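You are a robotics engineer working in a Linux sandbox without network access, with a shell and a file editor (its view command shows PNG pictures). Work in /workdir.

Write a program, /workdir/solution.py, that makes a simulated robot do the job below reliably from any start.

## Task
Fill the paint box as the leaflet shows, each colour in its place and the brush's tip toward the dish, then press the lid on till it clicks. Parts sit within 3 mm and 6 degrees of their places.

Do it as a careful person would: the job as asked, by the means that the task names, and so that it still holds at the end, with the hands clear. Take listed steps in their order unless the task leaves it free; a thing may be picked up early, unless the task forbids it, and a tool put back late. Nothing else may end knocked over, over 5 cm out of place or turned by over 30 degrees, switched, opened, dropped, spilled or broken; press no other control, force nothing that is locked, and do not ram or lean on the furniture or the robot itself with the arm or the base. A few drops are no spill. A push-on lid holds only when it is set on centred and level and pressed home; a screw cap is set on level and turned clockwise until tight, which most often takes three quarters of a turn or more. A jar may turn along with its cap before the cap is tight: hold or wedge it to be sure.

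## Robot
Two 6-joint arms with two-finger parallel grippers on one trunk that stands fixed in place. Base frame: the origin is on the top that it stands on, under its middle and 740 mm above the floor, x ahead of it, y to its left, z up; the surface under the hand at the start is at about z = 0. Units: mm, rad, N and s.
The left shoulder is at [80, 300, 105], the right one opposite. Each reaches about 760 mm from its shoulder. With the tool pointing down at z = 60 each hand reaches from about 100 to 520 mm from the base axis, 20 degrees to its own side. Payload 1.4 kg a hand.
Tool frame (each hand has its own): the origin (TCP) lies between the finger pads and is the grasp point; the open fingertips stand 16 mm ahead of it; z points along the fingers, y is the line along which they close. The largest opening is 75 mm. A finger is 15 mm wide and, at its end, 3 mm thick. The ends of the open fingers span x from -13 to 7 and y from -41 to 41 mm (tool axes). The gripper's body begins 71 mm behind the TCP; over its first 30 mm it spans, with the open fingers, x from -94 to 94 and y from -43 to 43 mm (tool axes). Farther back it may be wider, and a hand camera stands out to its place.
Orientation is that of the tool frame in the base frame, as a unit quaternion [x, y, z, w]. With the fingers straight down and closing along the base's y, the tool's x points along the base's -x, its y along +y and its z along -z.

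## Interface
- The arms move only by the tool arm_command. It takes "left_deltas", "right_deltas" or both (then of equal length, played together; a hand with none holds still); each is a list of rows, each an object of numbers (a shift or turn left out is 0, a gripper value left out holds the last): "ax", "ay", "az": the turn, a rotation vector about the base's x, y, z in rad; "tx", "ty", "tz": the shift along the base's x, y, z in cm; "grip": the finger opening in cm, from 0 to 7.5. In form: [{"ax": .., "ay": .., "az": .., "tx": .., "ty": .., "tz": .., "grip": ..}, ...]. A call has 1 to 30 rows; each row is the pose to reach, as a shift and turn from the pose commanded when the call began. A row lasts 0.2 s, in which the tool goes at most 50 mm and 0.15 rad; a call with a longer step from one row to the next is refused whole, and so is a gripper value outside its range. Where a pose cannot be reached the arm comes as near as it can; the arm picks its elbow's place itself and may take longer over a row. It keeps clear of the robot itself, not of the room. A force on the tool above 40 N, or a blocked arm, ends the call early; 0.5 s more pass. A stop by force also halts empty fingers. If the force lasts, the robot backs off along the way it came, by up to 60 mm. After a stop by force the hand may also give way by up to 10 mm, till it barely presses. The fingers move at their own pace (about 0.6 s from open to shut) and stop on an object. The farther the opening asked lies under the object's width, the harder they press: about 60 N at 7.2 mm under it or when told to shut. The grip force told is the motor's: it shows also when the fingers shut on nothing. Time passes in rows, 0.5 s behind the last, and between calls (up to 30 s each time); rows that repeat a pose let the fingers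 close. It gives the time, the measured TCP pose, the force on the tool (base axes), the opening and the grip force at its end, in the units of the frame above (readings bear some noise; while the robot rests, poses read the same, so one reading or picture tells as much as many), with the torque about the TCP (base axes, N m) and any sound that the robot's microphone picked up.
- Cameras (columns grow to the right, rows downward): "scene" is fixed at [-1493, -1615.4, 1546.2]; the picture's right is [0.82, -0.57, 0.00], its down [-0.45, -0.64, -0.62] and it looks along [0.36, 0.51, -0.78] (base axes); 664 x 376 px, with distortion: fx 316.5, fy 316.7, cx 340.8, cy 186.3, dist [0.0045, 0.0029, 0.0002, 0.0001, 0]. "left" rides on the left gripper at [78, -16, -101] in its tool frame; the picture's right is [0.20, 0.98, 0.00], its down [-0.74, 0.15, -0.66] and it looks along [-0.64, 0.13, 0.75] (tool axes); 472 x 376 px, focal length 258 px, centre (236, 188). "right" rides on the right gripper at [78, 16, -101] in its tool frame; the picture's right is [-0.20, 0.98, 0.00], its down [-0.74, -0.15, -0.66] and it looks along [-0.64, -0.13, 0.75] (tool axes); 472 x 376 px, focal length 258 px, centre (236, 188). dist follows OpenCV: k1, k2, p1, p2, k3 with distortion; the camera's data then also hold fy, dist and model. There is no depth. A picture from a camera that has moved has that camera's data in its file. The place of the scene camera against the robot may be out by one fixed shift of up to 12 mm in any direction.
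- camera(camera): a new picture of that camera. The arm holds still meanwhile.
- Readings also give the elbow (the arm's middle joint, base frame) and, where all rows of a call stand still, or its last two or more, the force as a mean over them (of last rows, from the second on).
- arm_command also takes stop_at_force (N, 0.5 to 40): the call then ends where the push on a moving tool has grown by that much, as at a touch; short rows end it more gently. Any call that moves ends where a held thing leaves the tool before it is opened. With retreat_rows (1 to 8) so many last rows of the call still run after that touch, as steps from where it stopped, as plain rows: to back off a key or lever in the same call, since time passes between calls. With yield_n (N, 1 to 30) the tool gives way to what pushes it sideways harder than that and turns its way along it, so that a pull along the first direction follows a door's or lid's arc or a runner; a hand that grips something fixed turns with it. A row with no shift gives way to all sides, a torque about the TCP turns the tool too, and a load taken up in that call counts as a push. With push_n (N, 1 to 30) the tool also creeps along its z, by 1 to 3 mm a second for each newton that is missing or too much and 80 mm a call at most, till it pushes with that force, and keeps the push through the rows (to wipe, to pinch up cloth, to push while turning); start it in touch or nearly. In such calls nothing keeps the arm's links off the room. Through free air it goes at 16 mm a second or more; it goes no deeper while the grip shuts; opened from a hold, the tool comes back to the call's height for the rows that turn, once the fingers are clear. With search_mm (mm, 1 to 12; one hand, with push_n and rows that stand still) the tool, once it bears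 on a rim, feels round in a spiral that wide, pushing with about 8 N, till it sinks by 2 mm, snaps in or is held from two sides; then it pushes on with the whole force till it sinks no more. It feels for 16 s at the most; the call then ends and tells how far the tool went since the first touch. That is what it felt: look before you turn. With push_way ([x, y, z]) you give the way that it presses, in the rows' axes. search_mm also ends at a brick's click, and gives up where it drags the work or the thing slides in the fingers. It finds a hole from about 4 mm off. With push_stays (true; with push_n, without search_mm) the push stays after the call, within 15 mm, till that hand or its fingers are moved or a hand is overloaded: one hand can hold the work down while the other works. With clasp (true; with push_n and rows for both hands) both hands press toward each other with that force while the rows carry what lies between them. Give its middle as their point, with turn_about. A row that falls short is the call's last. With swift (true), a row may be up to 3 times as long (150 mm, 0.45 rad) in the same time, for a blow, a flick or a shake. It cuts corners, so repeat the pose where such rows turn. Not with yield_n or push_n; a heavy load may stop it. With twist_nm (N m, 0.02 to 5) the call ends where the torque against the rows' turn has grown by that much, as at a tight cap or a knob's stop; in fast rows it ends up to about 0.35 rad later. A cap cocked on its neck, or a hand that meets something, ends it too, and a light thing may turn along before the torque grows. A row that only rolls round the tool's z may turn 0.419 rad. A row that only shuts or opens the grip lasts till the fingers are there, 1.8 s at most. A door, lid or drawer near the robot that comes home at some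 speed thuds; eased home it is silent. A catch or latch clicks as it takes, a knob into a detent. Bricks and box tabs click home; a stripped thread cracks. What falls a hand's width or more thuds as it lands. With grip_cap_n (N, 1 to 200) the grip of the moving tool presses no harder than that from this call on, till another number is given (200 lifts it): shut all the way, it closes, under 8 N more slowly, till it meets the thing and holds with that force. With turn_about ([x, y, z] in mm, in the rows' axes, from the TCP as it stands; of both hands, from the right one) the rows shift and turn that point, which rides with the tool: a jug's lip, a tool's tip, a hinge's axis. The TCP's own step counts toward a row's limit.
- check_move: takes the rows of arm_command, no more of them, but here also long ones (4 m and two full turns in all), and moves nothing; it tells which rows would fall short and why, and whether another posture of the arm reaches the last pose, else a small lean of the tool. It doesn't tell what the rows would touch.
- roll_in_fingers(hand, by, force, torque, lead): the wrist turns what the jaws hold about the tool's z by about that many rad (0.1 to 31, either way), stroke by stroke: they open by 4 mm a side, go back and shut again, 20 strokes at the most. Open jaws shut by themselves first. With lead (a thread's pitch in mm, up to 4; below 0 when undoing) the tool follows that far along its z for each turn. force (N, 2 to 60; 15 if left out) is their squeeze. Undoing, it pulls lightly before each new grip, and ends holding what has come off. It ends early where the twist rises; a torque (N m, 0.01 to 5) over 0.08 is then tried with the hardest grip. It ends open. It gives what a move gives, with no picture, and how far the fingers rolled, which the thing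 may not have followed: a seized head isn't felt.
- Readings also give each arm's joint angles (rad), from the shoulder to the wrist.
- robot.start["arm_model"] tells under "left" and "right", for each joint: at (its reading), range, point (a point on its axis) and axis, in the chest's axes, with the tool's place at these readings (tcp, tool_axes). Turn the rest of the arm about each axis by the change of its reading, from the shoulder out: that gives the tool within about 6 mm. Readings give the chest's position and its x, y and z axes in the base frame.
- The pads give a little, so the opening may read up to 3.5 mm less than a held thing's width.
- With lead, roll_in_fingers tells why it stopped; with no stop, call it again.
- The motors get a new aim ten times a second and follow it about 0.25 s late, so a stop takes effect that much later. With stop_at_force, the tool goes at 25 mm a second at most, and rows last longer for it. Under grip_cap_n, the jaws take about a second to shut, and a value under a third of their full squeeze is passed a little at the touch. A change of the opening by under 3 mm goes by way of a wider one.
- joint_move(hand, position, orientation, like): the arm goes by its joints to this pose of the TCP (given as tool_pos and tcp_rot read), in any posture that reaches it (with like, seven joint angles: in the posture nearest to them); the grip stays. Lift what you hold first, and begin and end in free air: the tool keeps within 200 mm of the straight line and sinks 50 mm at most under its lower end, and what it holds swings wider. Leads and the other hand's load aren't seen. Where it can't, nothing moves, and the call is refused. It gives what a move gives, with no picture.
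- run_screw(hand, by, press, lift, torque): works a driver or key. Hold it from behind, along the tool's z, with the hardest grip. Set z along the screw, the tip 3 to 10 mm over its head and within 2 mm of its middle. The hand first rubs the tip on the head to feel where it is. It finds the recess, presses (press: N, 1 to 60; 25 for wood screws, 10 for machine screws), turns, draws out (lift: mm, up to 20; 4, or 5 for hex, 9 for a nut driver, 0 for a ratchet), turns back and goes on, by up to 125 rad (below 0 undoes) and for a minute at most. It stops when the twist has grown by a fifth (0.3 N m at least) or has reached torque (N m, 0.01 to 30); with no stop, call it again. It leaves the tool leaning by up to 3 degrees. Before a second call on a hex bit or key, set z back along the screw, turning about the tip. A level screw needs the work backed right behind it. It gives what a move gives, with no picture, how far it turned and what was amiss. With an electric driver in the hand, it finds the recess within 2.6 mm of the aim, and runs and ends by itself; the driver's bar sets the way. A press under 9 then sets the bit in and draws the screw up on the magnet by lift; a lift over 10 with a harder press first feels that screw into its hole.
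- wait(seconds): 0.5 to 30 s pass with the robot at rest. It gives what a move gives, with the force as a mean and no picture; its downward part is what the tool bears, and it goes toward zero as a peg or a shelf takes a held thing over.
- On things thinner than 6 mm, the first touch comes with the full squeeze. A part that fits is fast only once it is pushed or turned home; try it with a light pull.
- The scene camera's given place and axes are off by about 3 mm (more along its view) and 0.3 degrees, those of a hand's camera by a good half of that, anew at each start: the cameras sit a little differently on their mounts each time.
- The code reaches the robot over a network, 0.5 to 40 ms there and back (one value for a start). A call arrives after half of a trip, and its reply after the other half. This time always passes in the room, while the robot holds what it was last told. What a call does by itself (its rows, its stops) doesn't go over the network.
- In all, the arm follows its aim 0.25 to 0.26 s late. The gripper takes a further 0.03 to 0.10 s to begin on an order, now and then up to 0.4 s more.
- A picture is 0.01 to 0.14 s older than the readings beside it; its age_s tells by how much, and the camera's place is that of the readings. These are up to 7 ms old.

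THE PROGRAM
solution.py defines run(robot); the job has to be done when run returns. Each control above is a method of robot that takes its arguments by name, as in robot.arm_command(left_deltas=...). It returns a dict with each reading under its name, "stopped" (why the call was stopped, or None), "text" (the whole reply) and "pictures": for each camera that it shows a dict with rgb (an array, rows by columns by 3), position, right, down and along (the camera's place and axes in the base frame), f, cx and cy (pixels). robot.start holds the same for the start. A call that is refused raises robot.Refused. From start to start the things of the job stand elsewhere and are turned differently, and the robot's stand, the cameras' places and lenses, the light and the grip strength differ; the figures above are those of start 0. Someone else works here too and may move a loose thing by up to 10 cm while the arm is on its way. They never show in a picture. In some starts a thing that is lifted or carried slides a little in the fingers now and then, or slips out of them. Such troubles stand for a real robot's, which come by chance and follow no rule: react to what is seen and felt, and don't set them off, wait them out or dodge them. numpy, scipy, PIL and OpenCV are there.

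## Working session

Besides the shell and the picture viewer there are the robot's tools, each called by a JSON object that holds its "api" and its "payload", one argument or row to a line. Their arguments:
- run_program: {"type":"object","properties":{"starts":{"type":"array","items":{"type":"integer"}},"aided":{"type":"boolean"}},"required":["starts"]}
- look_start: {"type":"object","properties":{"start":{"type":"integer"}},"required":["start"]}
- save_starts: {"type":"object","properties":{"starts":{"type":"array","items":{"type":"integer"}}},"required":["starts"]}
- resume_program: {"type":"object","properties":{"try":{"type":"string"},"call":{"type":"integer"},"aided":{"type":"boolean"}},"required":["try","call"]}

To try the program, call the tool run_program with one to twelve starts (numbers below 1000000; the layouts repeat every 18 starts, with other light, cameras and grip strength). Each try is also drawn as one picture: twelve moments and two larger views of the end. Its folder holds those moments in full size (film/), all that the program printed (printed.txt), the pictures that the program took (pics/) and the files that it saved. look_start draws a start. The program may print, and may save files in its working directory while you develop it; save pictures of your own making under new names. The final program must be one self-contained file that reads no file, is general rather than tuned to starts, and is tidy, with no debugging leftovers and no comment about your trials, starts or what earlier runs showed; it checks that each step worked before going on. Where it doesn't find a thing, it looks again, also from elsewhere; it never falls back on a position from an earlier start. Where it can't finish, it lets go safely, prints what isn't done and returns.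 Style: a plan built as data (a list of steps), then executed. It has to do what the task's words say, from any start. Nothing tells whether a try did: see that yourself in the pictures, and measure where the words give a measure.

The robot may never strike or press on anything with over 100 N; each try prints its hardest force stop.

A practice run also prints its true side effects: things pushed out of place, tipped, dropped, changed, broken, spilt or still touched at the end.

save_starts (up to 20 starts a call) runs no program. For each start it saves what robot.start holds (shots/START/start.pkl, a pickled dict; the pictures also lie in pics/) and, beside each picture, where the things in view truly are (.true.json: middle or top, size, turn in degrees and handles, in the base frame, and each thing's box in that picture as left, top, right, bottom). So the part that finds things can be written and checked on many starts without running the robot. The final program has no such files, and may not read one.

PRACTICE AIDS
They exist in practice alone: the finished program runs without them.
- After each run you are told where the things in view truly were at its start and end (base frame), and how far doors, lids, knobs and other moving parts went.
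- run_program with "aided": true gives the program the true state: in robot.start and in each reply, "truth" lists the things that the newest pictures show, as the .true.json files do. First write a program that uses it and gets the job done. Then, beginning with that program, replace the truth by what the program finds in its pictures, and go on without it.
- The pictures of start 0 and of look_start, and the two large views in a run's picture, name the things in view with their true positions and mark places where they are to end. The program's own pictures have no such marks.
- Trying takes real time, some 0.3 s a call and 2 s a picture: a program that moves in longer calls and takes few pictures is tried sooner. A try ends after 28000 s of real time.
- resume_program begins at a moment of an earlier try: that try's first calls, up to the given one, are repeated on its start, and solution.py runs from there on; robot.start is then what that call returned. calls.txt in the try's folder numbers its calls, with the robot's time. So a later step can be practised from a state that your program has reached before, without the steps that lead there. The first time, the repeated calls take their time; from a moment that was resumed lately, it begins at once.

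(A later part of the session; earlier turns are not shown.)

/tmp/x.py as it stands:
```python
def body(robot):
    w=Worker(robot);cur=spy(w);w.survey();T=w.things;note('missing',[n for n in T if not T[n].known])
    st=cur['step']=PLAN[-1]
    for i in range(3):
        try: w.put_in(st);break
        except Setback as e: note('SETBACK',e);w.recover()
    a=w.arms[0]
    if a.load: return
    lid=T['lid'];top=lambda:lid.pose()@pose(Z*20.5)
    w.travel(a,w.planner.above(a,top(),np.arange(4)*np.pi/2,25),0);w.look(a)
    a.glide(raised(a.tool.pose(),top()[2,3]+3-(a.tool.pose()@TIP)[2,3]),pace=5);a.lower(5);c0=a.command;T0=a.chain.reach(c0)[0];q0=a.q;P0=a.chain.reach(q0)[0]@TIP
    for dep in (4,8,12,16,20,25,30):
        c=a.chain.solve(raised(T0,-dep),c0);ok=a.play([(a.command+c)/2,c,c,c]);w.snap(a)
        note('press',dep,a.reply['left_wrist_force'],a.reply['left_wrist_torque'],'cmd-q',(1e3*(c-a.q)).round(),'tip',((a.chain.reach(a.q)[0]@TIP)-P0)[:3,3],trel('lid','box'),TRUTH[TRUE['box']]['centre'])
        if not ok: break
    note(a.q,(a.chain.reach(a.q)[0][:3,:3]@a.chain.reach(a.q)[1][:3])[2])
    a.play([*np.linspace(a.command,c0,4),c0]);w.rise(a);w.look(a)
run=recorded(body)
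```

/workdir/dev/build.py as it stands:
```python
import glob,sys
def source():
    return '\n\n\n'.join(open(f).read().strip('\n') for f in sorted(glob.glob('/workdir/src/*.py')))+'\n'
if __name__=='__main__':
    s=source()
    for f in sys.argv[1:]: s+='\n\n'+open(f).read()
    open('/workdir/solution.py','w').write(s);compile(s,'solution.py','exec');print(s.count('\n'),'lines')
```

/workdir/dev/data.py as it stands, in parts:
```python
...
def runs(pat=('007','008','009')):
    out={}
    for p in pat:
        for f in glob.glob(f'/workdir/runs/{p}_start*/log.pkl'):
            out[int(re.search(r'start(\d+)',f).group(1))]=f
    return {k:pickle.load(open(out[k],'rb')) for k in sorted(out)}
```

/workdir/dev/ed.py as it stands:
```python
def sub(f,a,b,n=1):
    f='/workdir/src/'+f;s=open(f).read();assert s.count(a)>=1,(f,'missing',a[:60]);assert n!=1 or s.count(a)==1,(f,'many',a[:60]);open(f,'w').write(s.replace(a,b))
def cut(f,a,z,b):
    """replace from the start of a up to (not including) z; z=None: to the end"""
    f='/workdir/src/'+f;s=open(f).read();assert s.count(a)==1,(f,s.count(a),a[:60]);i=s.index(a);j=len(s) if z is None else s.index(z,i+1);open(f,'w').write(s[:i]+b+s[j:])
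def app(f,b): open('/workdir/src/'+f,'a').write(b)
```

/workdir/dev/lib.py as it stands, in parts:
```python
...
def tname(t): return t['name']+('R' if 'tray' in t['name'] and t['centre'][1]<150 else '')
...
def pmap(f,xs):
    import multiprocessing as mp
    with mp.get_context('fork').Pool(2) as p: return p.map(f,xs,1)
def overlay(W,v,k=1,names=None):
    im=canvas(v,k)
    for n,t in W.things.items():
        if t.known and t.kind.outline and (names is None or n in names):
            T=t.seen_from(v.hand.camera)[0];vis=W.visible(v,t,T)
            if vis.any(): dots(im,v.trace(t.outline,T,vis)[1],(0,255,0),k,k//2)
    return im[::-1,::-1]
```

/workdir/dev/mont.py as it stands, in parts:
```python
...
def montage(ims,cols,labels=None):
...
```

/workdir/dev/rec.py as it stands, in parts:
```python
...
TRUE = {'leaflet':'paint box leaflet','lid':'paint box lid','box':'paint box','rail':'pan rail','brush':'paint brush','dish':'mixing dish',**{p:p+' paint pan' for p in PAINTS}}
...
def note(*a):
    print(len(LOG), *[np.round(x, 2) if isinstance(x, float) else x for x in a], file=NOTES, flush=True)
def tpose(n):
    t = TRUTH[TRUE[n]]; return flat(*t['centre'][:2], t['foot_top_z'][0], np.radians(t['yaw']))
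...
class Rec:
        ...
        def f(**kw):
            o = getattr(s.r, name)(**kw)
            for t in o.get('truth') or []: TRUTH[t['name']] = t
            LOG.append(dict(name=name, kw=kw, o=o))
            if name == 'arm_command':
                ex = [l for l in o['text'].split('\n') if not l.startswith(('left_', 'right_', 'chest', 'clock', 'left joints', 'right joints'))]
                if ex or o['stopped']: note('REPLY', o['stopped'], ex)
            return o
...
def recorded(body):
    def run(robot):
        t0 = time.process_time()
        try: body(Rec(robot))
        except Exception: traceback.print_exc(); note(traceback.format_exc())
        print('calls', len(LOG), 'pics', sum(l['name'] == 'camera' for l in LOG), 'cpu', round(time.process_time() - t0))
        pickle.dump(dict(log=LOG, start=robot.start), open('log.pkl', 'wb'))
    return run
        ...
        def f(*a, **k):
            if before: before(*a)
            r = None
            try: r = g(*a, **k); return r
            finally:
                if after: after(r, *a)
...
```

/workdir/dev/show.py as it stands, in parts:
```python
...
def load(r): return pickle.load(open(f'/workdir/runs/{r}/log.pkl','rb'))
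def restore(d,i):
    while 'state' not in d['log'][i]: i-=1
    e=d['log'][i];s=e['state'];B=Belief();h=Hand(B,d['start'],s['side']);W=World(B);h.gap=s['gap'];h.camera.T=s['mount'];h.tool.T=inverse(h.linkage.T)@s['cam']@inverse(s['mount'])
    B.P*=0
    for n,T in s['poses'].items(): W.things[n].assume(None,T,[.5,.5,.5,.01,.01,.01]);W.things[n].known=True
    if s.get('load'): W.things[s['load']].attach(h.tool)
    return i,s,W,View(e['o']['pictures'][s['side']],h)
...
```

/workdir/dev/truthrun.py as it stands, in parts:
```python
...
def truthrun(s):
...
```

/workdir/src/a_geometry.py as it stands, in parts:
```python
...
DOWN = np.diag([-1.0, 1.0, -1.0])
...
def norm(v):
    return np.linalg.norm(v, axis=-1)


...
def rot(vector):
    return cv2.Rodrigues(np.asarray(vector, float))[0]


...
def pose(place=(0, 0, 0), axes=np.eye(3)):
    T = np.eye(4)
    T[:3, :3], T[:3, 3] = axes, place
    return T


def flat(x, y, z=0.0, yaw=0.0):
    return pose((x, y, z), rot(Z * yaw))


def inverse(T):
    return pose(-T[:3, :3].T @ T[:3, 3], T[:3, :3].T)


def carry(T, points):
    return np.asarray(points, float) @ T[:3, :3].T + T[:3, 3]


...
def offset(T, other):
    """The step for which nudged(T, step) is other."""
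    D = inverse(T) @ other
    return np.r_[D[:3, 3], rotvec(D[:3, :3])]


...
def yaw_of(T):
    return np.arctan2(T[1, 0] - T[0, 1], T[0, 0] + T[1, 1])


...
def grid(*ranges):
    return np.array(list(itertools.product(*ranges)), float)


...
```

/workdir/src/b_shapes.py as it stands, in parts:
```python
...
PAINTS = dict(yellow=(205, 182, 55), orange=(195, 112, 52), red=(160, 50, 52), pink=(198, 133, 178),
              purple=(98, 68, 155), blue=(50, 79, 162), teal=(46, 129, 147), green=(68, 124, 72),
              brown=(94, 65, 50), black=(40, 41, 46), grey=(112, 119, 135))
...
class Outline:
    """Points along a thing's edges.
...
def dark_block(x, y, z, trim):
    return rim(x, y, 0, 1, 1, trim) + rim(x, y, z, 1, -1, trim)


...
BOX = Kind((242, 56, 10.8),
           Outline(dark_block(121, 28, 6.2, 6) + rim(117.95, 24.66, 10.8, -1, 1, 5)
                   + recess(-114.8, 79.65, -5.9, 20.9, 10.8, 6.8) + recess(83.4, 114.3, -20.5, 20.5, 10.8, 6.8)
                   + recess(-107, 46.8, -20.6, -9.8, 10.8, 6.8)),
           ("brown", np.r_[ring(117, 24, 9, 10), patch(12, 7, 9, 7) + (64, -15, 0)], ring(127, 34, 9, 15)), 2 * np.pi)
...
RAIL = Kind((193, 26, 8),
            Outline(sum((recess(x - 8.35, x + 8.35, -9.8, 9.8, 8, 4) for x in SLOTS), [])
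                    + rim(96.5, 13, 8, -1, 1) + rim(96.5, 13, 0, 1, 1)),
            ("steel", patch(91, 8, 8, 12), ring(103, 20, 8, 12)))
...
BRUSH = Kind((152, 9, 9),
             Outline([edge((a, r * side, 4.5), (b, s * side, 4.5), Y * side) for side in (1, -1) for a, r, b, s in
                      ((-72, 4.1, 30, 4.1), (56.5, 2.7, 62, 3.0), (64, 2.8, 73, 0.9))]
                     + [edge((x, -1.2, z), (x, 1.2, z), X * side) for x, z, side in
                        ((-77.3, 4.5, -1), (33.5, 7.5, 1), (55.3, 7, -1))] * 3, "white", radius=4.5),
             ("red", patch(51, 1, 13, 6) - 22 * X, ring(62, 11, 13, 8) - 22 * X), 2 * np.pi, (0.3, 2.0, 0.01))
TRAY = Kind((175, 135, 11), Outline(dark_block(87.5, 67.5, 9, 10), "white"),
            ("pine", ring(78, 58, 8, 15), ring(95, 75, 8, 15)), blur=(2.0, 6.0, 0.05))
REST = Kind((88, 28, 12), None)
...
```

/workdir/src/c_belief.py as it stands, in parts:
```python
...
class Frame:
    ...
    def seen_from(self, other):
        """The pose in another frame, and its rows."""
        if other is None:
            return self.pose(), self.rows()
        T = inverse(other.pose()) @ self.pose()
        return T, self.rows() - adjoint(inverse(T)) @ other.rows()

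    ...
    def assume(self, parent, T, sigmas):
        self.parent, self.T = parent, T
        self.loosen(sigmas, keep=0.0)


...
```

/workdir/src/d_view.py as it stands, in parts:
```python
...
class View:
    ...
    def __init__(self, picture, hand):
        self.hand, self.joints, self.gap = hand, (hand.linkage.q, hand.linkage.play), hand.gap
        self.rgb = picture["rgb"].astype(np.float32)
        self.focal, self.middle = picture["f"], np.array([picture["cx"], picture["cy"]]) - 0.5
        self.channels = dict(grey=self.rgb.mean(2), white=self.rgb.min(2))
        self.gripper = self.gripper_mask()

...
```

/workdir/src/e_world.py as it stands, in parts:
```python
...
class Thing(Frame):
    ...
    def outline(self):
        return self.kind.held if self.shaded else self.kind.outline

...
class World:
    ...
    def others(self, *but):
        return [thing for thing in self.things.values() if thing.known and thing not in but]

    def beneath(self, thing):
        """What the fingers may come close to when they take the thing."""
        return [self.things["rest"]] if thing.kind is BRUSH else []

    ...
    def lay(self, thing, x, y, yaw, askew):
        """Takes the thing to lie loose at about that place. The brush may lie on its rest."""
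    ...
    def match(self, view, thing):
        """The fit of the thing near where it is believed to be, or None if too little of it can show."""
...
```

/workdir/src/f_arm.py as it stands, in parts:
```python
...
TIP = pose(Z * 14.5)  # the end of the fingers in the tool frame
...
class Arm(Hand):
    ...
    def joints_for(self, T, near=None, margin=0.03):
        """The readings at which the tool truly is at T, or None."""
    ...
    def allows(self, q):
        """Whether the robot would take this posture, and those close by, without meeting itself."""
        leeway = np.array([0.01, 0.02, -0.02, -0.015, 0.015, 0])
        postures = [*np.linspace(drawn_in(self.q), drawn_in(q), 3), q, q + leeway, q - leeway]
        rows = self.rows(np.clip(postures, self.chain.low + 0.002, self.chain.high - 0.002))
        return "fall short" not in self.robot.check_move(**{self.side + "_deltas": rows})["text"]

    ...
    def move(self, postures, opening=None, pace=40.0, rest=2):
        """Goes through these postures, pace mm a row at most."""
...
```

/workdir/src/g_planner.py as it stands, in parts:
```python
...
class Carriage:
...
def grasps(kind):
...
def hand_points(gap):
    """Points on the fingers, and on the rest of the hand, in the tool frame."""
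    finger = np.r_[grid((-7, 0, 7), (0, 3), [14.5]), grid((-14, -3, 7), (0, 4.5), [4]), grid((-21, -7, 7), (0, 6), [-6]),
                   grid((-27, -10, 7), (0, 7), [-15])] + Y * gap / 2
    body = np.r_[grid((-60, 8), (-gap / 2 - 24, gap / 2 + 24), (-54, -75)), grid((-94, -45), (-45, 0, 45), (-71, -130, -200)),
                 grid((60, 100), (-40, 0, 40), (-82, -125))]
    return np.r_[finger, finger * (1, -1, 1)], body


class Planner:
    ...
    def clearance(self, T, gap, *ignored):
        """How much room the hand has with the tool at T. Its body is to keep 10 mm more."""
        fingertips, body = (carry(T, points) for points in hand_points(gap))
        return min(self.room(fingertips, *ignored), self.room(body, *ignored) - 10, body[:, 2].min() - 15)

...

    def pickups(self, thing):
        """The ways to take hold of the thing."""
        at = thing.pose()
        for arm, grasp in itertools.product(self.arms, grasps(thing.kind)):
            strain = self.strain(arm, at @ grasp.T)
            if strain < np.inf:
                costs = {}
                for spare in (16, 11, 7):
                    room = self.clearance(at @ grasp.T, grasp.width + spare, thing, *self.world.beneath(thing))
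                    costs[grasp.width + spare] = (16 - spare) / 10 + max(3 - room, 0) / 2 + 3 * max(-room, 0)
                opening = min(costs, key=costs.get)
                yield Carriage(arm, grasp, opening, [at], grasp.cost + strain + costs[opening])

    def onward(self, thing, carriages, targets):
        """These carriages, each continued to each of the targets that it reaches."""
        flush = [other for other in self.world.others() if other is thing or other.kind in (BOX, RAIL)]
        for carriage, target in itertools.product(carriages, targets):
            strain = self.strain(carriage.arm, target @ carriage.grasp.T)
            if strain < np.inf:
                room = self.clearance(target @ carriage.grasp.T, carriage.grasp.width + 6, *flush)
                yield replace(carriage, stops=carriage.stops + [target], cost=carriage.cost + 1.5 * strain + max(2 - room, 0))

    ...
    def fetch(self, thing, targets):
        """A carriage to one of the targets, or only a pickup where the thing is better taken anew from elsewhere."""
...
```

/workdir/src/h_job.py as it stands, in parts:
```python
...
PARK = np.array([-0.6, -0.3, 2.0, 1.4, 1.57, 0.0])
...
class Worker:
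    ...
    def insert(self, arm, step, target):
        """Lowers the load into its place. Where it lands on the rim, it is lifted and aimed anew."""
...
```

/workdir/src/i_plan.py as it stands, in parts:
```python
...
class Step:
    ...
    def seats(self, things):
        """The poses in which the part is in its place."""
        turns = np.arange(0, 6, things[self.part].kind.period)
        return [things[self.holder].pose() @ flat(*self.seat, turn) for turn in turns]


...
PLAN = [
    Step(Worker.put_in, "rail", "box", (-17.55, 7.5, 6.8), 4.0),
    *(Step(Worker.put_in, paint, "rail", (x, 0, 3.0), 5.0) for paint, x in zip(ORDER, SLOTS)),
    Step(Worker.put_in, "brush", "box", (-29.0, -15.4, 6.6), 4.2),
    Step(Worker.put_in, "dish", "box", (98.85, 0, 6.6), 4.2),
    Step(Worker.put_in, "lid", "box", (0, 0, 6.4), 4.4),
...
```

{"api": "run_program", "payload": {
  "starts": [1,3,8,15],
  "aided": true
}}

```text
start 1: the program ran to its end; ended at 167 s after 113 calls; force stops 0; side effects: none; picture: runs/013_start1/film.png
truly, at the start (base frame, mm): paint box middle [262.0, 144.0, 5.0], turned -83.0 degrees; pan rail middle [372.0, 140.0, 4.0], turned -89.0 degrees; red paint pan middle [324.0, 376.0, 10.0], turned 173.0 degrees; blue paint pan middle [411.0, 316.0, 6.0], turned 104.0 degrees; teal paint pan middle [383.0, 273.0, 6.0], turned -64.0 degrees; brown paint pan middle [432.0, 133.0, 6.0], turned -34.0 degrees; black paint pan middle [463.0, 510.0, 6.0], turned 86.0 degrees; paint brush middle [472.0, 362.0, 13.0], turned -89.0 degrees; paint box lid middle [497.0, 99.0, 10.0], turned -87.0 degrees; brush rest middle [472.0, 384.0, 6.0], turned -89.0 degrees; paint pan tray middle [277.0, 378.0, 6.0], turned -90.0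 degrees; paint pan tray middle [299.0, -100.0, 6.0], turned -90.0 degrees; paint box leaflet middle [643.0, 145.0, 133.0], turned -90.0 degrees
truly, at the end (base frame, mm): pan rail middle [372.0, 140.0, 4.0], turned -89.0 degrees; orange paint pan middle [140.0, 3.0, 6.0], turned -82.0 degrees; pink paint pan middle [158.0, 84.0, 6.0], turned 13.0 degrees; purple paint pan middle [179.0, -40.0, 6.0], turned -61.0 degrees; brown paint pan middle [434.0, 130.0, 8.0], turned -29.0 degrees; mixing dish middle [426.0, 10.0, 6.0], turned -25.0 degrees; paint box lid middle [262.0, 145.0, 15.0], turned -83.0 degrees; paint pan tray middle [277.0, 378.0, 6.0], turned -90.0 degrees; paint pan tray middle [299.0, -100.0, 6.0], turned -90.0 degrees; paint box leaflet middle [643.0, 145.0, 133.0], turned -90.0 degrees
calls 113 pics 38 cpu 20

start 3: the program ran to its end; ended at 146 s after 97 calls; force stops 0; side effects: none; picture: runs/013_start3/film.png
truly, at the start (base frame, mm): paint box middle [241.0, 189.0, 5.0], turned 85.0 degrees; pan rail middle [334.0, 154.0, 4.0], turned -91.0 degrees; yellow paint pan middle [456.0, 289.0, 6.0], turned -26.0 degrees; red paint pan middle [394.0, 481.0, 6.0], turned -48.0 degrees; paint brush middle [393.0, 352.0, 13.0], turned -94.0 degrees; paint box lid middle [415.0, 107.0, 10.0], turned -87.0 degrees; brush rest middle [394.0, 374.0, 6.0], turned -94.0 degrees; paint box leaflet middle [593.0, 195.0, 133.0], turned -90.0 degrees; paint pan tray middle [249.0, 440.0, 6.0], turned -90.0 degrees; paint pan tray middle [249.0, -50.0, 6.0], turned -90.0 degrees
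truly, at the end (base frame, mm): paint box middle [240.0, 190.0, 5.0], turned 85.0 degrees; pan rail middle [334.0, 154.0, 4.0], turned -91.0 degrees; red paint pan middle [394.0, 481.0, 6.0], turned -48.0 degrees; brown paint pan middle [346.0, -10.0, 6.0], turned -119.0 degrees; paint brush middle [393.0, 352.0, 13.0], turned -94.0 degrees; paint box lid middle [240.0, 190.0, 15.0], turned -95.0 degrees; grey paint pan middle [276.0, 390.0, 10.0], turned -83.0 degrees; brush rest middle [394.0, 374.0, 6.0], turned -94.0 degrees; paint pan tray middle [249.0, -50.0, 6.0], turned -90.0 degrees; paint pan tray middle [249.0, 440.0, 6.0], turned -90.0 degrees; paint box leaflet middle [593.0, 195.0, 133.0], turned -90.0 degrees
calls 97 pics 36 cpu 18

start 8: the program ran to its end; ended at 160 s after 109 calls; force stops 0; side effects: none; picture: runs/013_start8/film.png
truly, at the start (base frame, mm): paint box middle [320.0, 125.0, 5.0], turned -88.0 degrees; pan rail middle [218.0, 102.0, 4.0], turned 87.0 degrees; black paint pan middle [462.0, 321.0, 6.0], turned -175.0 degrees; paint brush middle [404.0, 380.0, 13.0], turned -88.0 degrees; paint box lid middle [462.0, 148.0, 10.0], turned 91.0 degrees; brush rest middle [403.0, 402.0, 6.0], turned -88.0 degrees; paint pan tray middle [259.0, 398.0, 6.0], turned -100.0 degrees; paint pan tray middle [259.0, -133.0, 6.0], turned -82.0 degrees; paint box leaflet middle [645.0, 136.0, 133.0], turned -92.0 degrees
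truly, at the end (base frame, mm): paint box middle [320.0, 125.0, 5.0], turned -88.0 degrees; pan rail middle [218.0, 102.0, 4.0], turned 87.0 degrees; orange paint pan middle [403.0, 3.0, 6.0], turned -130.0 degrees; purple paint pan middle [498.0, -21.0, 6.0], turned -41.0 degrees; blue paint pan middle [493.0, 404.0, 6.0], turned 157.0 degrees; brown paint pan middle [404.0, 80.0, 6.0], turned 96.0 degrees; black paint pan middle [462.0, 321.0, 6.0], turned -175.0 degrees; mixing dish middle [438.0, -62.0, 6.0], turned -57.0 degrees; paint brush middle [404.0, 380.0, 13.0], turned -88.0 degrees; paint box lid middle [320.0, 125.0, 15.0], turned 92.0 degrees; paint pan tray middle [259.0, -133.0, 6.0], turned -82.0 degrees; paint pan tray middle [259.0, 398.0, 6.0], turned -100.0 degrees; brush rest middle [403.0, 402.0, 6.0], turned -88.0 degrees; paint box leaflet middle [645.0, 136.0, 133.0], turned -92.0 degrees
calls 109 pics 37 cpu 19

start 15: the program ran to its end; ended at 162 s after 104 calls; force stops 0; side effects: none; picture: runs/013_start15/film.png
truly, at the start (base frame, mm): paint box middle [310.0, 226.0, 5.0], turned -88.0 degrees; pan rail middle [379.0, 260.0, 4.0], turned -90.0 degrees; blue paint pan middle [406.0, 350.0, 6.0], turned 160.0 degrees; teal paint pan middle [424.0, 523.0, 6.0], turned 173.0 degrees; paint brush middle [473.0, 410.0, 13.0], turned -82.0 degrees; paint box lid middle [450.0, 185.0, 10.0], turned -97.0 degrees; brush rest middle [470.0, 432.0, 6.0], turned -82.0 degrees; paint box leaflet middle [617.0, 198.0, 133.0], turned -89.0 degrees; paint pan tray middle [187.0, 499.0, 6.0], turned -75.0 degrees; paint pan tray middle [272.0, -26.0, 6.0], turned -71.0 degrees
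truly, at the end (base frame, mm): paint box middle [309.0, 226.0, 5.0], turned -88.0 degrees; pan rail middle [379.0, 260.0, 4.0], turned -90.0 degrees; blue paint pan middle [406.0, 350.0, 6.0], turned 160.0 degrees; teal paint pan middle [424.0, 523.0, 6.0], turned 173.0 degrees; paint brush middle [473.0, 410.0, 13.0], turned -82.0 degrees; paint box lid middle [309.0, 226.0, 15.0], turned 92.0 degrees; paint pan tray middle [272.0, -26.0, 6.0], turned -71.0 degrees; brush rest middle [470.0, 432.0, 6.0], turned -82.0 degrees; paint pan tray middle [187.0, 499.0, 6.0], turned -75.0 degrees; paint box leaflet middle [617.0, 198.0, 133.0], turned -89.0 degrees
calls 104 pics 37 cpu 18
```

```bash
cd /workdir && for s in 1 3; do cut -c1-200 runs/013_start$s/notes.txt; echo; done; for s in 8 15; do grep -v "press [12]" runs/013_start$s/notes.txt| cut -c1-200; echo; done
```

```text
40 missing []
44 pick lid left direct cost 0.7 grasp 0.7 56 72 [492. 101.  -0.]
46 SETBACK the lid is not where it was
48 searching lid
53 search lid True [478. 129.  -0.] [484.0, 126.0, 10.0]
57 pick lid left direct cost 0.1 grasp 0.0 56 72 [478. 129.  -0.]
82   aimed -RL [-0.2 -0.5  5.6  0.1  0.   0. ]
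84   down -RL [ 1.1  0.6  1.6  0.8 -0.9  0.1] F 1.9 [ 0.  0.  6.  0.  1. 30.]
91   inspected BRL (1.1, array([-0.3, -0.3,  0.6, -0.5, -0.1, -0.1])) [ 0.  0.  6.  0.  0. 27.]
98 press 4 [-0.3, 0.2, 5.8] [-0.07, 0.03, -0.03] cmd-q [  0.  34.  16. -20.   5.   6.] tip [ 0.01 -0.09 -0.31] [ 0.  0.  6.  0.  0. 27.] [261.0, 145.0, 5.0]
100 press 8 [-0.2, 0.7, 8.7] [-0.02, 0.0, 0.0] cmd-q [  0.  38.  25. -34.   4.   6.] tip [ 0.03  0.02 -0.94] [ 0.  0.  6.  0.  0. 27.] [261.0, 145.0, 5.0]
102 press 12 [0.3, -0.6, 13.0] [-0.05, 0.1, -0.01] cmd-q [ -0.  44.  34. -49.   3.   5.] tip [ 0.01  0.09 -1.21] [ 0.1  1.   6.   0.   0.  27. ] [261.0, 145.0, 5.0]
104 press 16 [-0.3, -1.3, 14.4] [-0.04, 0.08, -0.03] cmd-q [  0.  51.  43. -65.   3.   6.] tip [ 0.21  0.23 -1.34] [ 0.1  1.   6.   0.   0.  27. ] [261.0, 145.0, 5.0]
105 REPLY None ['heard: snap']
106 press 20 [-0.5, -2.8, 19.1] [-0.05, 0.1, -0.03] cmd-q [  0.  57.  49. -75.   4.   6.] tip [ 0.21  0.02 -2.48] [ 0.  0.  5.  0.  0. 26.] [261.0, 145.0, 5.0]
108 press 25 [-0.1, -3.0, 23.7] [-0.1, 0.07, -0.02] cmd-q [  1.  66.  59. -93.   3.   5.] tip [ 0.44  0.29 -2.85] [ 0.  0.  5.  0.  0. 26.] [261.0, 145.0, 5.0]
110 press 30 [-1.3, -1.9, 24.9] [-0.07, 0.1, 0.0] cmd-q [  -1.   75.   64. -113.    1.    4.] tip [-1.08  1.34 -4.  ] [ 0.  0.  5.  0.  0. 26.] [262.0, 145.0, 5.0]
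110 [ 0.77  0.11  2.06  0.98  1.56 -0.6 ] [  -0.   -227.15 -198.99   37.45   23.73    0.36]

40 missing ['grey']
44 pick lid left direct cost 0.0 grasp 0.0 56 72 [407. 112.  -0.]
66   aimed -RL [-0.5 -0.4  5.8  0.5  0.2  0.1]
68   down -RL [ 0.8  1.2  1.   1.7 -0.6  0.1] F 4.9 [ 0.  0.  5.  0.  1. 29.]
75   inspected BRL (1.7, array([ 0.2,  0.4,  1.1,  1. ,  0. , -0. ])) [ 0.  0.  6.  0.  0. 27.]
82 press 4 [-0.7, -0.1, 8.1] [0.01, -0.03, 0.01] cmd-q [ -2.  33.  17. -22.   8.  -8.] tip [ 0.12 -0.18 -0.29] [ 0.  0.  6.  0.  0. 27.] [240.0, 190.0, 5.0]
84 press 8 [-0.8, 0.6, 12.0] [0.02, -0.01, 0.01] cmd-q [ -2.  38.  27. -39.   8.  -7.] tip [-0.05 -0.02 -0.59] [ 0.  0.  6.  0.  0. 27.] [240.0, 190.0, 5.0]
86 press 12 [-0.3, 0.1, 13.7] [0.02, 0.03, 0.02] cmd-q [ -2.  45.  37. -55.   8.  -7.] tip [-0.13 -0.02 -0.82] [ 0.  0.  6.  0.  0. 27.] [240.0, 190.0, 5.0]
87 REPLY None ['heard: snap']
88 press 16 [-0.5, -1.0, 17.1] [0.05, 0.0, 0.03] cmd-q [ -1.  48.  46. -69.  10.  -7.] tip [ 0.02 -0.14 -1.92] [ 0.  0.  5.  0.  0. 26.] [240.0, 190.0, 5.0]
90 press 20 [0.5, -0.3, 20.5] [0.08, -0.02, 0.02] cmd-q [ -2.  55.  56. -86.  10.  -7.] tip [ 0.01 -0.22 -2.07] [ 0.  0.  5.  0.  0. 26.] [240.0, 190.0, 5.0]
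92 press 25 [-0.4, -0.4, 25.0] [0.04, 0.0, 0.03] cmd-q [  -2.   64.   66. -106.   10.   -7.] tip [-0.44 -0.2  -2.86] [ 0.  0.  5.  0.  0. 26.] [240.0, 190.0, 5.0]
94 press 30 [1.6, -0.2, 29.0] [0.07, -0.04, 0.04] cmd-q [  -2.   68.   73. -128.   11.   -7.] tip [-2.29  0.64 -4.92] [ 0.  0.  5.  0.  0. 26.] [240.0, 190.0, 5.0]
94 [ 0.5  -0.04  2.21  0.96  1.58  0.39] [  -0.   -186.8  -196.47   39.13  -14.69   -0.4 ]

40 missing []
44 pick lid left direct cost 0.0 grasp 0.0 56 72 [459. 146.   0.]
78   aimed -RL [-0.2 -0.9  6.8 -0.2 -0.3 -0. ]
80   down -RL [ 0.8  0.4  1.4  0.6 -0.9  0. ] F 3.2 [ 0.  0.  6.  0.  1. 30.]
87   inspected B-L (1.2, array([-0.3, -0.4,  0.8, -0.4, -0.1, -0.1])) [ 0.  0.  6.  0.  0. 27.]
94 press 4 [1.3, -0.3, 6.3] [0.05, -0.01, 0.03] cmd-q [  0.  33.  16. -18.   7.  -5.] tip [-0.    0.02 -0.26] [ 0.  0.  6.  0.  0. 27.] [320.0, 126.0, 5.0]
96 press 8 [0.2, 0.5, 8.6] [0.04, -0.01, 0.01] cmd-q [  1.  38.  25. -32.   7.  -5.] tip [-0.01  0.27 -0.5 ] [ 0.  0.  6.  0.  0. 27.] [320.0, 126.0, 5.0]
101 REPLY None ['heard: snap']
106 press 30 [2.2, 0.5, 23.1] [0.13, 0.05, 0.02] cmd-q [  2.  75.  58. -95.  10.  -5.] tip [-0.31 -0.02 -2.84] [ 0.  0.  5.  0.  0. 26.] [320.0, 126.0, 5.0]
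106 [0.5  0.32 1.8  1.02 1.53 0.54] [  -0.   -286.37 -203.06   37.49  -30.02    1.64]

40 missing ['other tray']
44 pick lid left direct cost 0.0 grasp 0.0 56 72 [451. 178.  -0.]
73   aimed -RL [0.5 1.1 6.6 0.1 0.1 0.1]
75   down -RL [-0.5 -0.7  1.1 -1.1  0.7  0.1] F 2.1 [ 0.  0.  6.  1.  1. 29.]
82   inspected BRL (1.1, array([-0.2, -0.7,  0.6, -0.7, -0.1, -0. ])) [ 0.  0.  6.  1.  0. 27.]
89 press 4 [-1.0, 1.4, 6.2] [0.08, -0.11, 0.01] cmd-q [  0.  27.  17. -22.   1.  -4.] tip [ 0.08 -0.5  -0.19] [ 0.  0.  6.  1.  0. 27.] [309.0, 226.0, 5.0]
91 press 8 [-0.6, 0.5, 9.1] [0.01, -0.07, 0.03] cmd-q [  0.  32.  27. -37.   1.  -4.] tip [ 0.26 -0.5  -0.46] [ 0.  0.  6.  1.  0. 27.] [309.0, 226.0, 5.0]
98 REPLY None ['heard: snap']
101 press 30 [1.1, 0.2, 24.7] [0.04, -0.08, 0.03] cmd-q [   3.   63.   72. -116.    3.   -3.] tip [ 0.25 -0.01 -2.93] [ 0.  0.  5.  0.  0. 26.] [309.0, 226.0, 5.0]
101 [0.23 0.2  1.96 1.04 1.57 0.31] [  -0.   -234.9  -182.35   54.74  -14.03   -0.59]
```

```bash
cd /workdir && cat > dev/tr.py <<'E'
# tr.py run name : the calls at which the truth of a thing changed
import sys;sys.path.insert(0,'/workdir/dev')
from show import *
d=load(sys.argv[1]);last=None;a,b=(int(x) for x in sys.argv[3:5]) if len(sys.argv)>3 else (0,99999)
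for i,e in enumerate(d['log']):
    for t in e['o'].get('truth') or []:
        if t['name']==TRUE[sys.argv[2]] and e['name']=='camera' and a<=i+1<=b:
            k=(t['centre'],t['yaw'],t['tilt'],t['foot_top_z'])
            if k!=last: print(i+1,*k)
            last=k
E
python3 dev/tr.py 013_start1 brown; FULL=1 python3 dev/show.py 013_start1 46 53 59 61 66 70 73 76
```

```text
3 [432.0, 133.0, 6.0] -34.0 0 [0.0, 11.0]
68 [434.0, 130.0, 8.0] -29.0 90 [0.0, 16.0]
46 lid False (np.float64(0.14), np.float64(0.78), 'grey', array([-0.58, -0.88, -0.08,  0.01, -0.01, -0.02]))
53 lid None None
```

View /tmp/a.png

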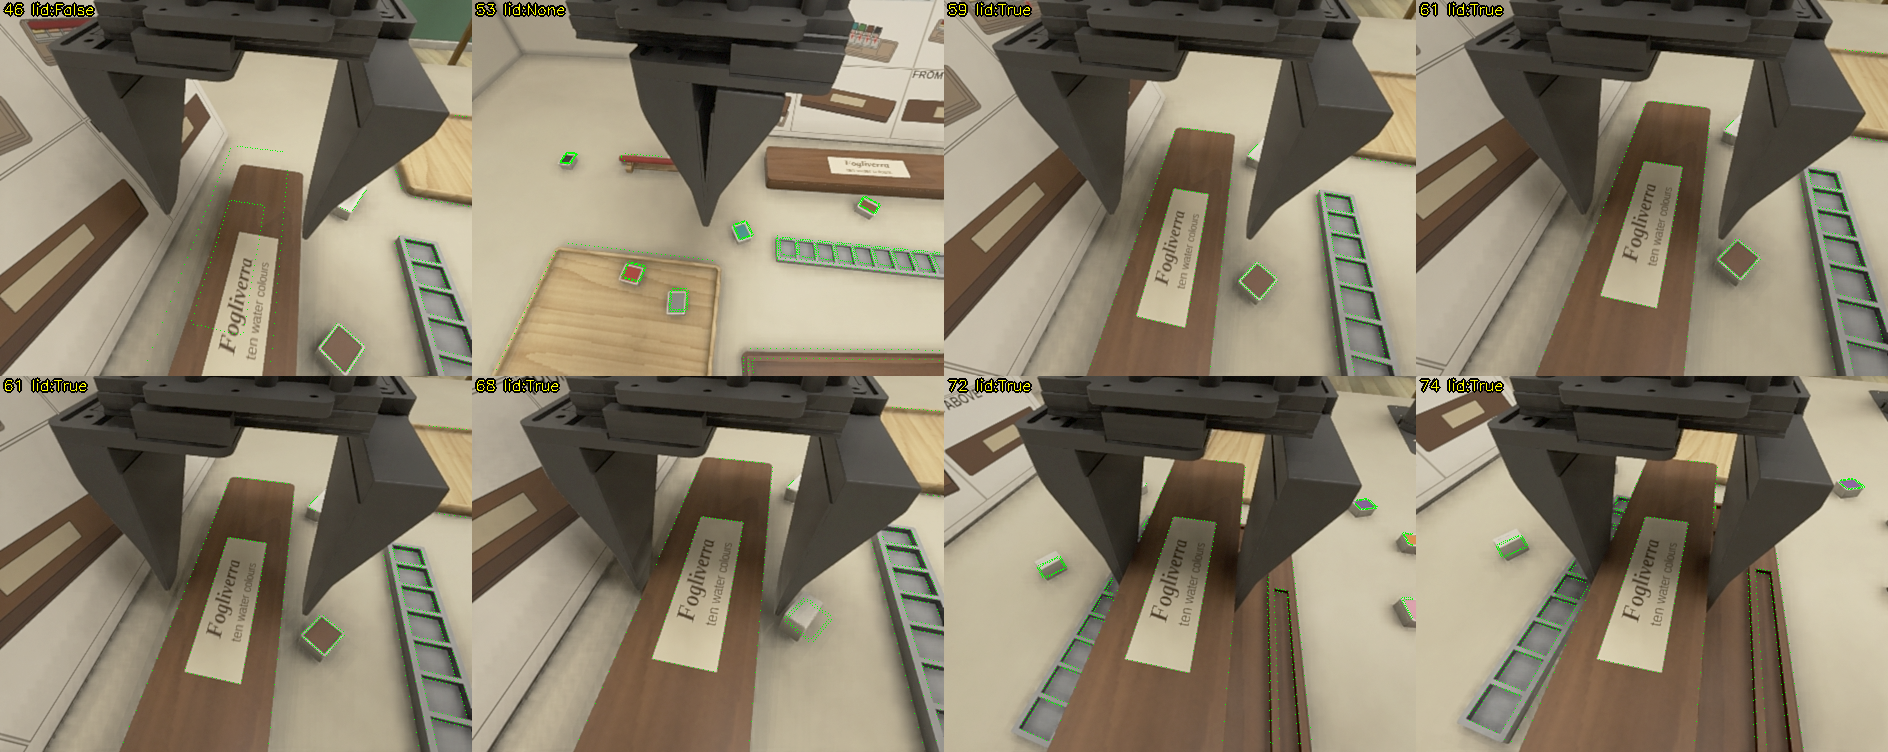

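```bash
cd /workdir && cat > /tmp/e.py <<'E'
import sys;sys.path.insert(0,'/workdir/dev')
from ed import *
cut('g_planner.py','    finger = np.r_[grid((-7, 0, 7)','    body = ','''    levels = ((14.5, -7, 3), (9, -11, 3.8), (3, -15, 4.6), (-5, -20, 5.8), (-15, -27, 7))  # z, back edge, thickness
    finger = np.vstack([grid(np.linspace(back, 7, 8), (0, thick), [z]) for z, back, thick in levels]) + Y * gap / 2
''')
cut('g_planner.py','    def pickups(','    def onward','''    def opening(self, thing, grasp):
        """The cost and the width of the opening with which the fingers best pass between the thing and its neighbours."""
        def risk(room):
            return 6 * np.exp(-max(room, 0) / 1.3) + 2 * max(-room, 0)

        T, ignored = thing.pose() @ grasp.T, [thing, *self.world.beneath(thing)]
        return min((risk(spare / 2) + risk(self.clearance(T, grasp.width + spare, *ignored)), grasp.width + spare)
                   for spare in (16, 12, 9, 7, 5))

    def pickups(self, thing):
        """The ways to take hold of the thing."""
        for arm, grasp in itertools.product(self.arms, grasps(thing.kind)):
            strain = self.strain(arm, thing.pose() @ grasp.T)
            if strain < np.inf:
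                risk, opening = self.opening(thing, grasp)
                yield Carriage(arm, grasp, opening, [thing.pose()], grasp.cost + strain + risk)

''')
sub('e_world.py','''        return [self.things["rest"]] if thing.kind is BRUSH else []''','''        kinds = (BOX, RAIL) if thing.pose()[2, 3] > 5 else ()
        return [other for other in self.others() if other.kind in kinds or (thing.kind, other.kind) == (BRUSH, REST)]''')
E
python3 /tmp/e.py
cat > dev/tplan.py <<'E'
# offline: cheapest pickups per part from the true layouts (no self-collision check)
import sys;sys.path.insert(0,'/workdir/dev')
from show import *
LAY=pickle.load(open('/workdir/dev/lay.pkl','rb'));d=load('013_start1')
class R: start=d['start']
def world(s):
    w=Worker(R);L=LAY[s]
    for a in w.arms: a.allows=lambda q:True
    for n,t in w.things.items():
        k=TRUE.get(n,'brush rest')
        if k in L: t.T=tpose(L[k]);t.known=True
    return w
def one(s):
    w=world(s);txt=f"{s} box {w.box.T[:2,3].round()} {np.degrees(yaw_of(w.box.T)):.0f}:"
    for st in PLAN:
        t=w.things[st.part]
        if st.skill is not Worker.put_in: continue
        if not t.known: txt+=f' ?{t.name}';continue
        try:
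            c=w.planner.fetch(t,st.seats(w.things));r=w.planner.opening(t,c.grasp)[0]
            if c.cost>2.5 or r>1: txt+=f" {t.name}({t.T[0,3]:.0f},{t.T[1,3]:.0f},{t.T[2,3]:.0f}) {c.arm.side[0]}{'' if len(c.stops)>1 else '*'} {c.cost:.1f}/g{c.grasp.cost:.1f}/r{r:.1f};"
            elif len(c.stops)==1: txt+=' *'
        except Setback as e: txt+=f' [{e}]'
        t.assume(w.things[st.holder],flat(*st.seat),np.ones(6))
    return txt
if __name__=='__main__': print('\n'.join(pmap(one,range(18))))
E
python3 dev/tplan.py; grep -n -B1 "between" runs/012_start15/notes.txt
```

```text
0 box [194. 157.] 171: yellow(135,308,0) l 4.0/g0.0/r0.0; black(565,306,0) l* 2.7/g2.5/r0.2;
1 box [262. 144.] -83: ?yellow
2 box [234. 186.] 6: yellow(195,260,0) l 2.5/g0.7/r0.0; red(135,258,0) l 4.0/g0.7/r0.0; blue(129,323,0) l 4.4/g0.0/r0.0;
3 box [241. 189.] 85: pink(145,316,0) l 4.1/g0.0/r0.0; purple(88,6,0) r* 20.8/g3.5/r17.3; *
4 box [254.  74.] -90: pink(465,88,0) l 2.6/g1.5/r1.1; * green(301,-92,4) r 9.0/g0.0/r9.0; brown(38,-99,0) r 1.8/g0.0/r1.8;
5 box [294. 145.] -90: * *
6 box [294. 145.] -90: ?yellow ?blue green(166,-226,0) r 3.3/g0.7/r0.0;
7 box [192. 187.] -177: * teal(589,383,0) l* 12.5/g3.5/r9.0;
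8 box [320. 125.] -88: *
9 box [204. 119.] -35: black(215,422,0) l 1.2/g0.0/r1.2;
10 box [199. 104.] -89: * *
11 box [200.  37.] 161:
12 box [244. 245.] -90: purple(86,-20,0) r* 3.5/g3.5/r0.0; * * dish(132,239,0) l 2.6/g0.0/r0.0;
13 box [254. 160.] -75: red(381,429,0) l 7.6/g0.0/r7.6; blue(376,389,0) l 1.2/g0.0/r1.2; dish(556,-85,0) r* 3.3/g2.5/r0.8;
14 box [290.  30.] -89: orange(362,-230,0) r 4.1/g0.7/r3.3; black(362,214,0) l 8.9/g0.0/r8.9;
15 box [310. 226.] -88: purple(301,25,4) l 1.8/g0.0/r1.8; *
16 box [307.  52.] -87: brush(457,259,9) l 2.5/g0.0/r0.0;
17 box [294. 145.] -90: *
43-341 ===== black left 0.0 grasp cost 0.0 cam side -1.0
44:349 SETBACK the black is not between the fingers
```

```bash
cd /workdir && cat > /tmp/h.py <<'E'
import sys;sys.path.insert(0,'/workdir/dev')
from show import *
D=runs();ims=[];lab=[]
for s,n in ((3,'purple'),(4,'green'),(7,'teal'),(13,'red'),(14,'black'),(14,'orange'),(15,'purple'),(9,'black')):
    best=None
    for e in D[s]['log']:
        for t in e['truth']:
            b=t.get('box') if t['name']==TRUE[n] else None
            if isinstance(b,dict): b=b.get(e['side'])
            if b and 20<b[0] and b[2]<450 and 10<b[1] and b[3]<(150 if 100<b[0]<370 else 220) and (best is None or b[2]-b[0]>best[0]): best=(b[2]-b[0],b,e)
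    if not best: print(s,n,'none');continue
    _,b,e=best;c=((b[0]+b[2])/2,(b[1]+b[3])/2);im=cv2.getRectSubPix(e['pic']['rgb'][...,::-1].copy(),(120,120),c)
    ims.append(cv2.resize((255*(im/255)**.7).astype(np.uint8),None,fx=3,fy=3,interpolation=cv2.INTER_CUBIC)[::-1,::-1]);lab.append(f'{s} {n}')
d=load('012_start15')
for i in (343,348):
    _,s,W,v=restore(d,i);ims.append(overlay(W,v,3)[160*3:280*3,176*3:296*3]);lab.append('15 black')
cv2.imwrite('/tmp/a.png',montage(ims,5,lab))
E
python3 /tmp/h.py; python3 dev/tr.py 012_start15 black
```

```text
3 purple none
4 green none
7 teal none
13 red none
14 black none
14 orange none
15 purple none
9 black none
40 [177.0, 600.0, 6.0] -166.0 0 [0.0, 11.0]
356 [176.0, 601.0, 6.0] -166.0 0 [0.0, 11.0]
```

View /tmp/a.png

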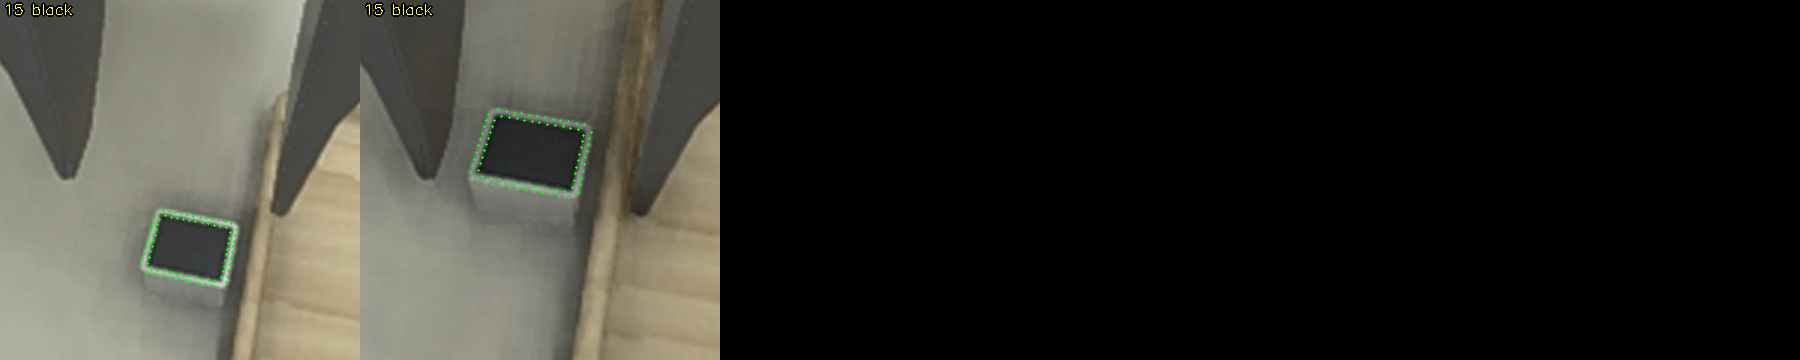

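```bash
cd /workdir && cat > /tmp/e.py <<'E'
import sys;sys.path.insert(0,'/workdir/dev')
from ed import *
sub('d_view.py','''        self.channels = dict(grey=self.rgb.mean(2), white=self.rgb.min(2))''','''        red, _, blue = np.moveaxis(self.rgb + 8, 2, 0)
        self.channels = dict(grey=self.rgb.mean(2), white=self.rgb.min(2), cool=200 * (blue / red) ** 2)''')
sub('b_shapes.py','Outline(dark_block(87.5, 67.5, 9, 10), "white")','Outline(dark_block(87.5, 67.5, 9, 10), "cool")')
E
python3 /tmp/e.py
cat > /tmp/t.py <<'E'
import sys;sys.path.insert(0,'/workdir/dev')
from show import *
# tray edge residuals (mm, + = outward) with the tray at its true place relative to the nearest seen pan
LAY=pickle.load(open('/workdir/dev/lay.pkl','rb'));R=pickle.load(open('/workdir/dev/truthrun.pkl','rb')) if 0 else None
out={}
for r in ('012_start1','012_start5','012_start15','013_start3','013_start8'):
    d=load(r);L=LAY[int(r[9:])]
    for i,e in enumerate(d['log']):
        s=e.get('state')
        if not s or not s['poses']: continue
        tr={tname(t):t for t in e['o']['truth']}
        ref=[n for n in s['seen'] if s['seen'][n] and n in PAINTS and TRUE[n] in tr and tr[TRUE[n]]['foot_top_z'][0]<5]
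        if not ref: continue
        _,s,W,v=restore(d,i)
        for n in ('one tray','other tray'): W.things[n].known=False
        for n in ('one tray','other tray'):
            P=tpose(L[TRUE[n]]);k=min(ref,key=lambda k:norm(s['poses'][k][:3,3]-P[:3,3]))
            if norm(s['poses'][k][:3,3]-P[:3,3])>170: continue
            P[:2,3]+=s['poses'][k][:2,3]-tr[TRUE[k]]['centre'][:2];t=W.things[n];t.assume(None,P,[1.5,1.5,.1,.002,.002,.02])
            for ch in ('white','cool'):
                TRAY.outline.channel=ch;f=W.match(v,t)
                if f: out.setdefault((ch,f.extent>.5),[]).append((f.share,*offset(t.seen_from(v.hand.camera)[0],f.T)[[0,1,5]]))
for k,a in sorted(out.items()):
    a=np.array(a);print(k,len(a),np.percentile(a[:,0],[5,25,50,75]),np.percentile(abs(a[:,1:]),80,0))
from tplan import world
ims=[];lab=[]
for s,n in ((3,'purple'),(4,'green'),(7,'teal'),(13,'red'),(14,'black'),(14,'orange')):
    w=world(s);c=w.things[n].T[:2,3];im=np.full((300,300,3),255,np.uint8)
    px=lambda p:((c-p[...,:2])[...,::-1]*2.5+150).round().astype(np.int32)
    for t in w.world.others():
        x,y,_=np.array(t.kind.size)/2;cv2.polylines(im,[px(carry(t.T,[(x,y,0),(-x,y,0),(-x,-y,0),(x,-y,0)]))],True,(0,0,200) if t.name==n else (0,0,0))
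    cv2.line(im,*px(carry(w.things[n].T,[(0,-14,0),(0,14,0)])).tolist(),(0,150,0));cv2.circle(im,px(np.zeros(2)).tolist(),150,(200,0,0));ims.append(im);lab.append(f'{s} {n}')
cv2.imwrite('/tmp/a.png',montage(ims,6,lab))
E
python3 /tmp/t.py
```

```text
('cool', np.False_) 40 [0.81 0.96 1.   1.  ] [2.77 2.02 0.03]
('cool', np.True_) 14 [0.84 0.93 0.94 0.97] [2.91 1.84 0.03]
('white', np.False_) 40 [0.76 0.89 0.95 1.  ] [1.7  2.76 0.03]
('white', np.True_) 14 [0.71 0.92 0.94 0.97] [2.67 2.32 0.03]
```

View /tmp/a.png

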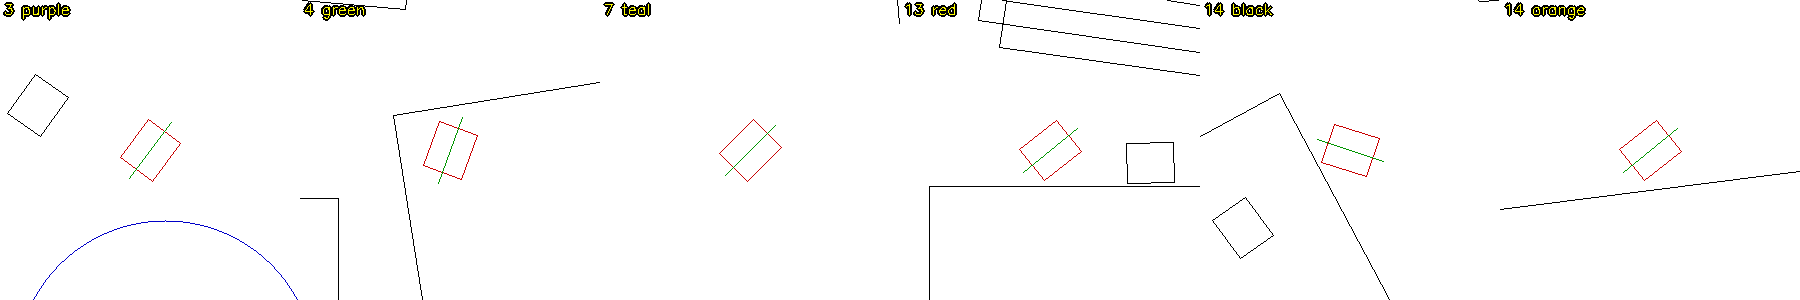

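```bash
cd /workdir && python3 - <<'E'
import pickle
L=pickle.load(open('dev/lay.pkl','rb'));H=[]
for s,n in ((0,'yellow'),(2,'red'),(2,'blue'),(2,'yellow'),(3,'pink'),(3,'purple'),(4,'brown'),(12,'purple'),(12,'dish'),(7,'teal'),(6,'green')):
    t=L[s][n+' paint pan' if n!='dish' else 'mixing dish'];H.append((s,n,*t['centre'][:2],t['yaw']))
open('/tmp/x.py','w').write('H=%r\n'%H+'''
def body(robot):
    w=Worker(robot)
    for a in w.arms: a.move([PARK],35)
    for s,n,x,y,yaw in H:
        P=flat(x,y,0,np.radians(yaw));note(s,n,x,y,yaw)
        for a in w.arms:
            for quarter in range(4):
                txt=''
                for roll in (-20,0,20):
                    for lean in (-60,-45,-35,-25,-15,0,15,25,35,45,60):
                        T=P@flat(0,0,7,quarter*np.pi/2)@pose(axes=rot(-Y*np.radians(lean))@DOWN@rot(X*np.radians(roll)))@inverse(TIP)
                        q=a.joints_for(T);txt+='.' if q is None else 'O' if a.allows(q) else 'x'
                    txt+=' '
                if 'O' in txt: note('   ',a.side[0],quarter,txt)
run=recorded(body)
''')
E
python3 dev/build.py dev/rec.py /tmp/x.py
```

```text
1605 lines
```

{"api": "run_program", "payload": {
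  "starts": [3],
  "aided": true
}}

```text
start 3: the program ran to its end; ended at 27 s after 1193 calls; force stops 0; side effects: none; picture: runs/014_start3/film.png
truly, at the start (base frame, mm): paint box middle [241.0, 189.0, 5.0], turned 85.0 degrees; pan rail middle [334.0, 154.0, 4.0], turned -91.0 degrees; yellow paint pan middle [456.0, 289.0, 6.0], turned -26.0 degrees; red paint pan middle [394.0, 481.0, 6.0], turned -48.0 degrees; paint brush middle [393.0, 352.0, 13.0], turned -94.0 degrees; paint box lid middle [415.0, 107.0, 10.0], turned -87.0 degrees; brush rest middle [394.0, 374.0, 6.0], turned -94.0 degrees; paint box leaflet middle [593.0, 195.0, 133.0], turned -90.0 degrees; paint pan tray middle [249.0, 440.0, 6.0], turned -90.0 degrees; paint pan tray middle [249.0, -50.0, 6.0], turned -90.0 degrees
truly, at the end (base frame, mm): paint box middle [241.0, 189.0, 5.0], turned 85.0 degrees; pan rail middle [334.0, 154.0, 4.0], turned -91.0 degrees; yellow paint pan middle [456.0, 289.0, 6.0], turned -26.0 degrees; red paint pan middle [394.0, 481.0, 6.0], turned -48.0 degrees; paint brush middle [393.0, 352.0, 13.0], turned -94.0 degrees; paint box lid middle [415.0, 107.0, 10.0], turned -87.0 degrees; paint pan tray middle [249.0, 440.0, 6.0], turned -90.0 degrees; brush rest middle [394.0, 374.0, 6.0], turned -94.0 degrees; paint pan tray middle [249.0, -50.0, 6.0], turned -90.0 degrees; paint box leaflet middle [593.0, 195.0, 133.0], turned -90.0 degrees
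calls 1193 pics 0 cpu 7
```

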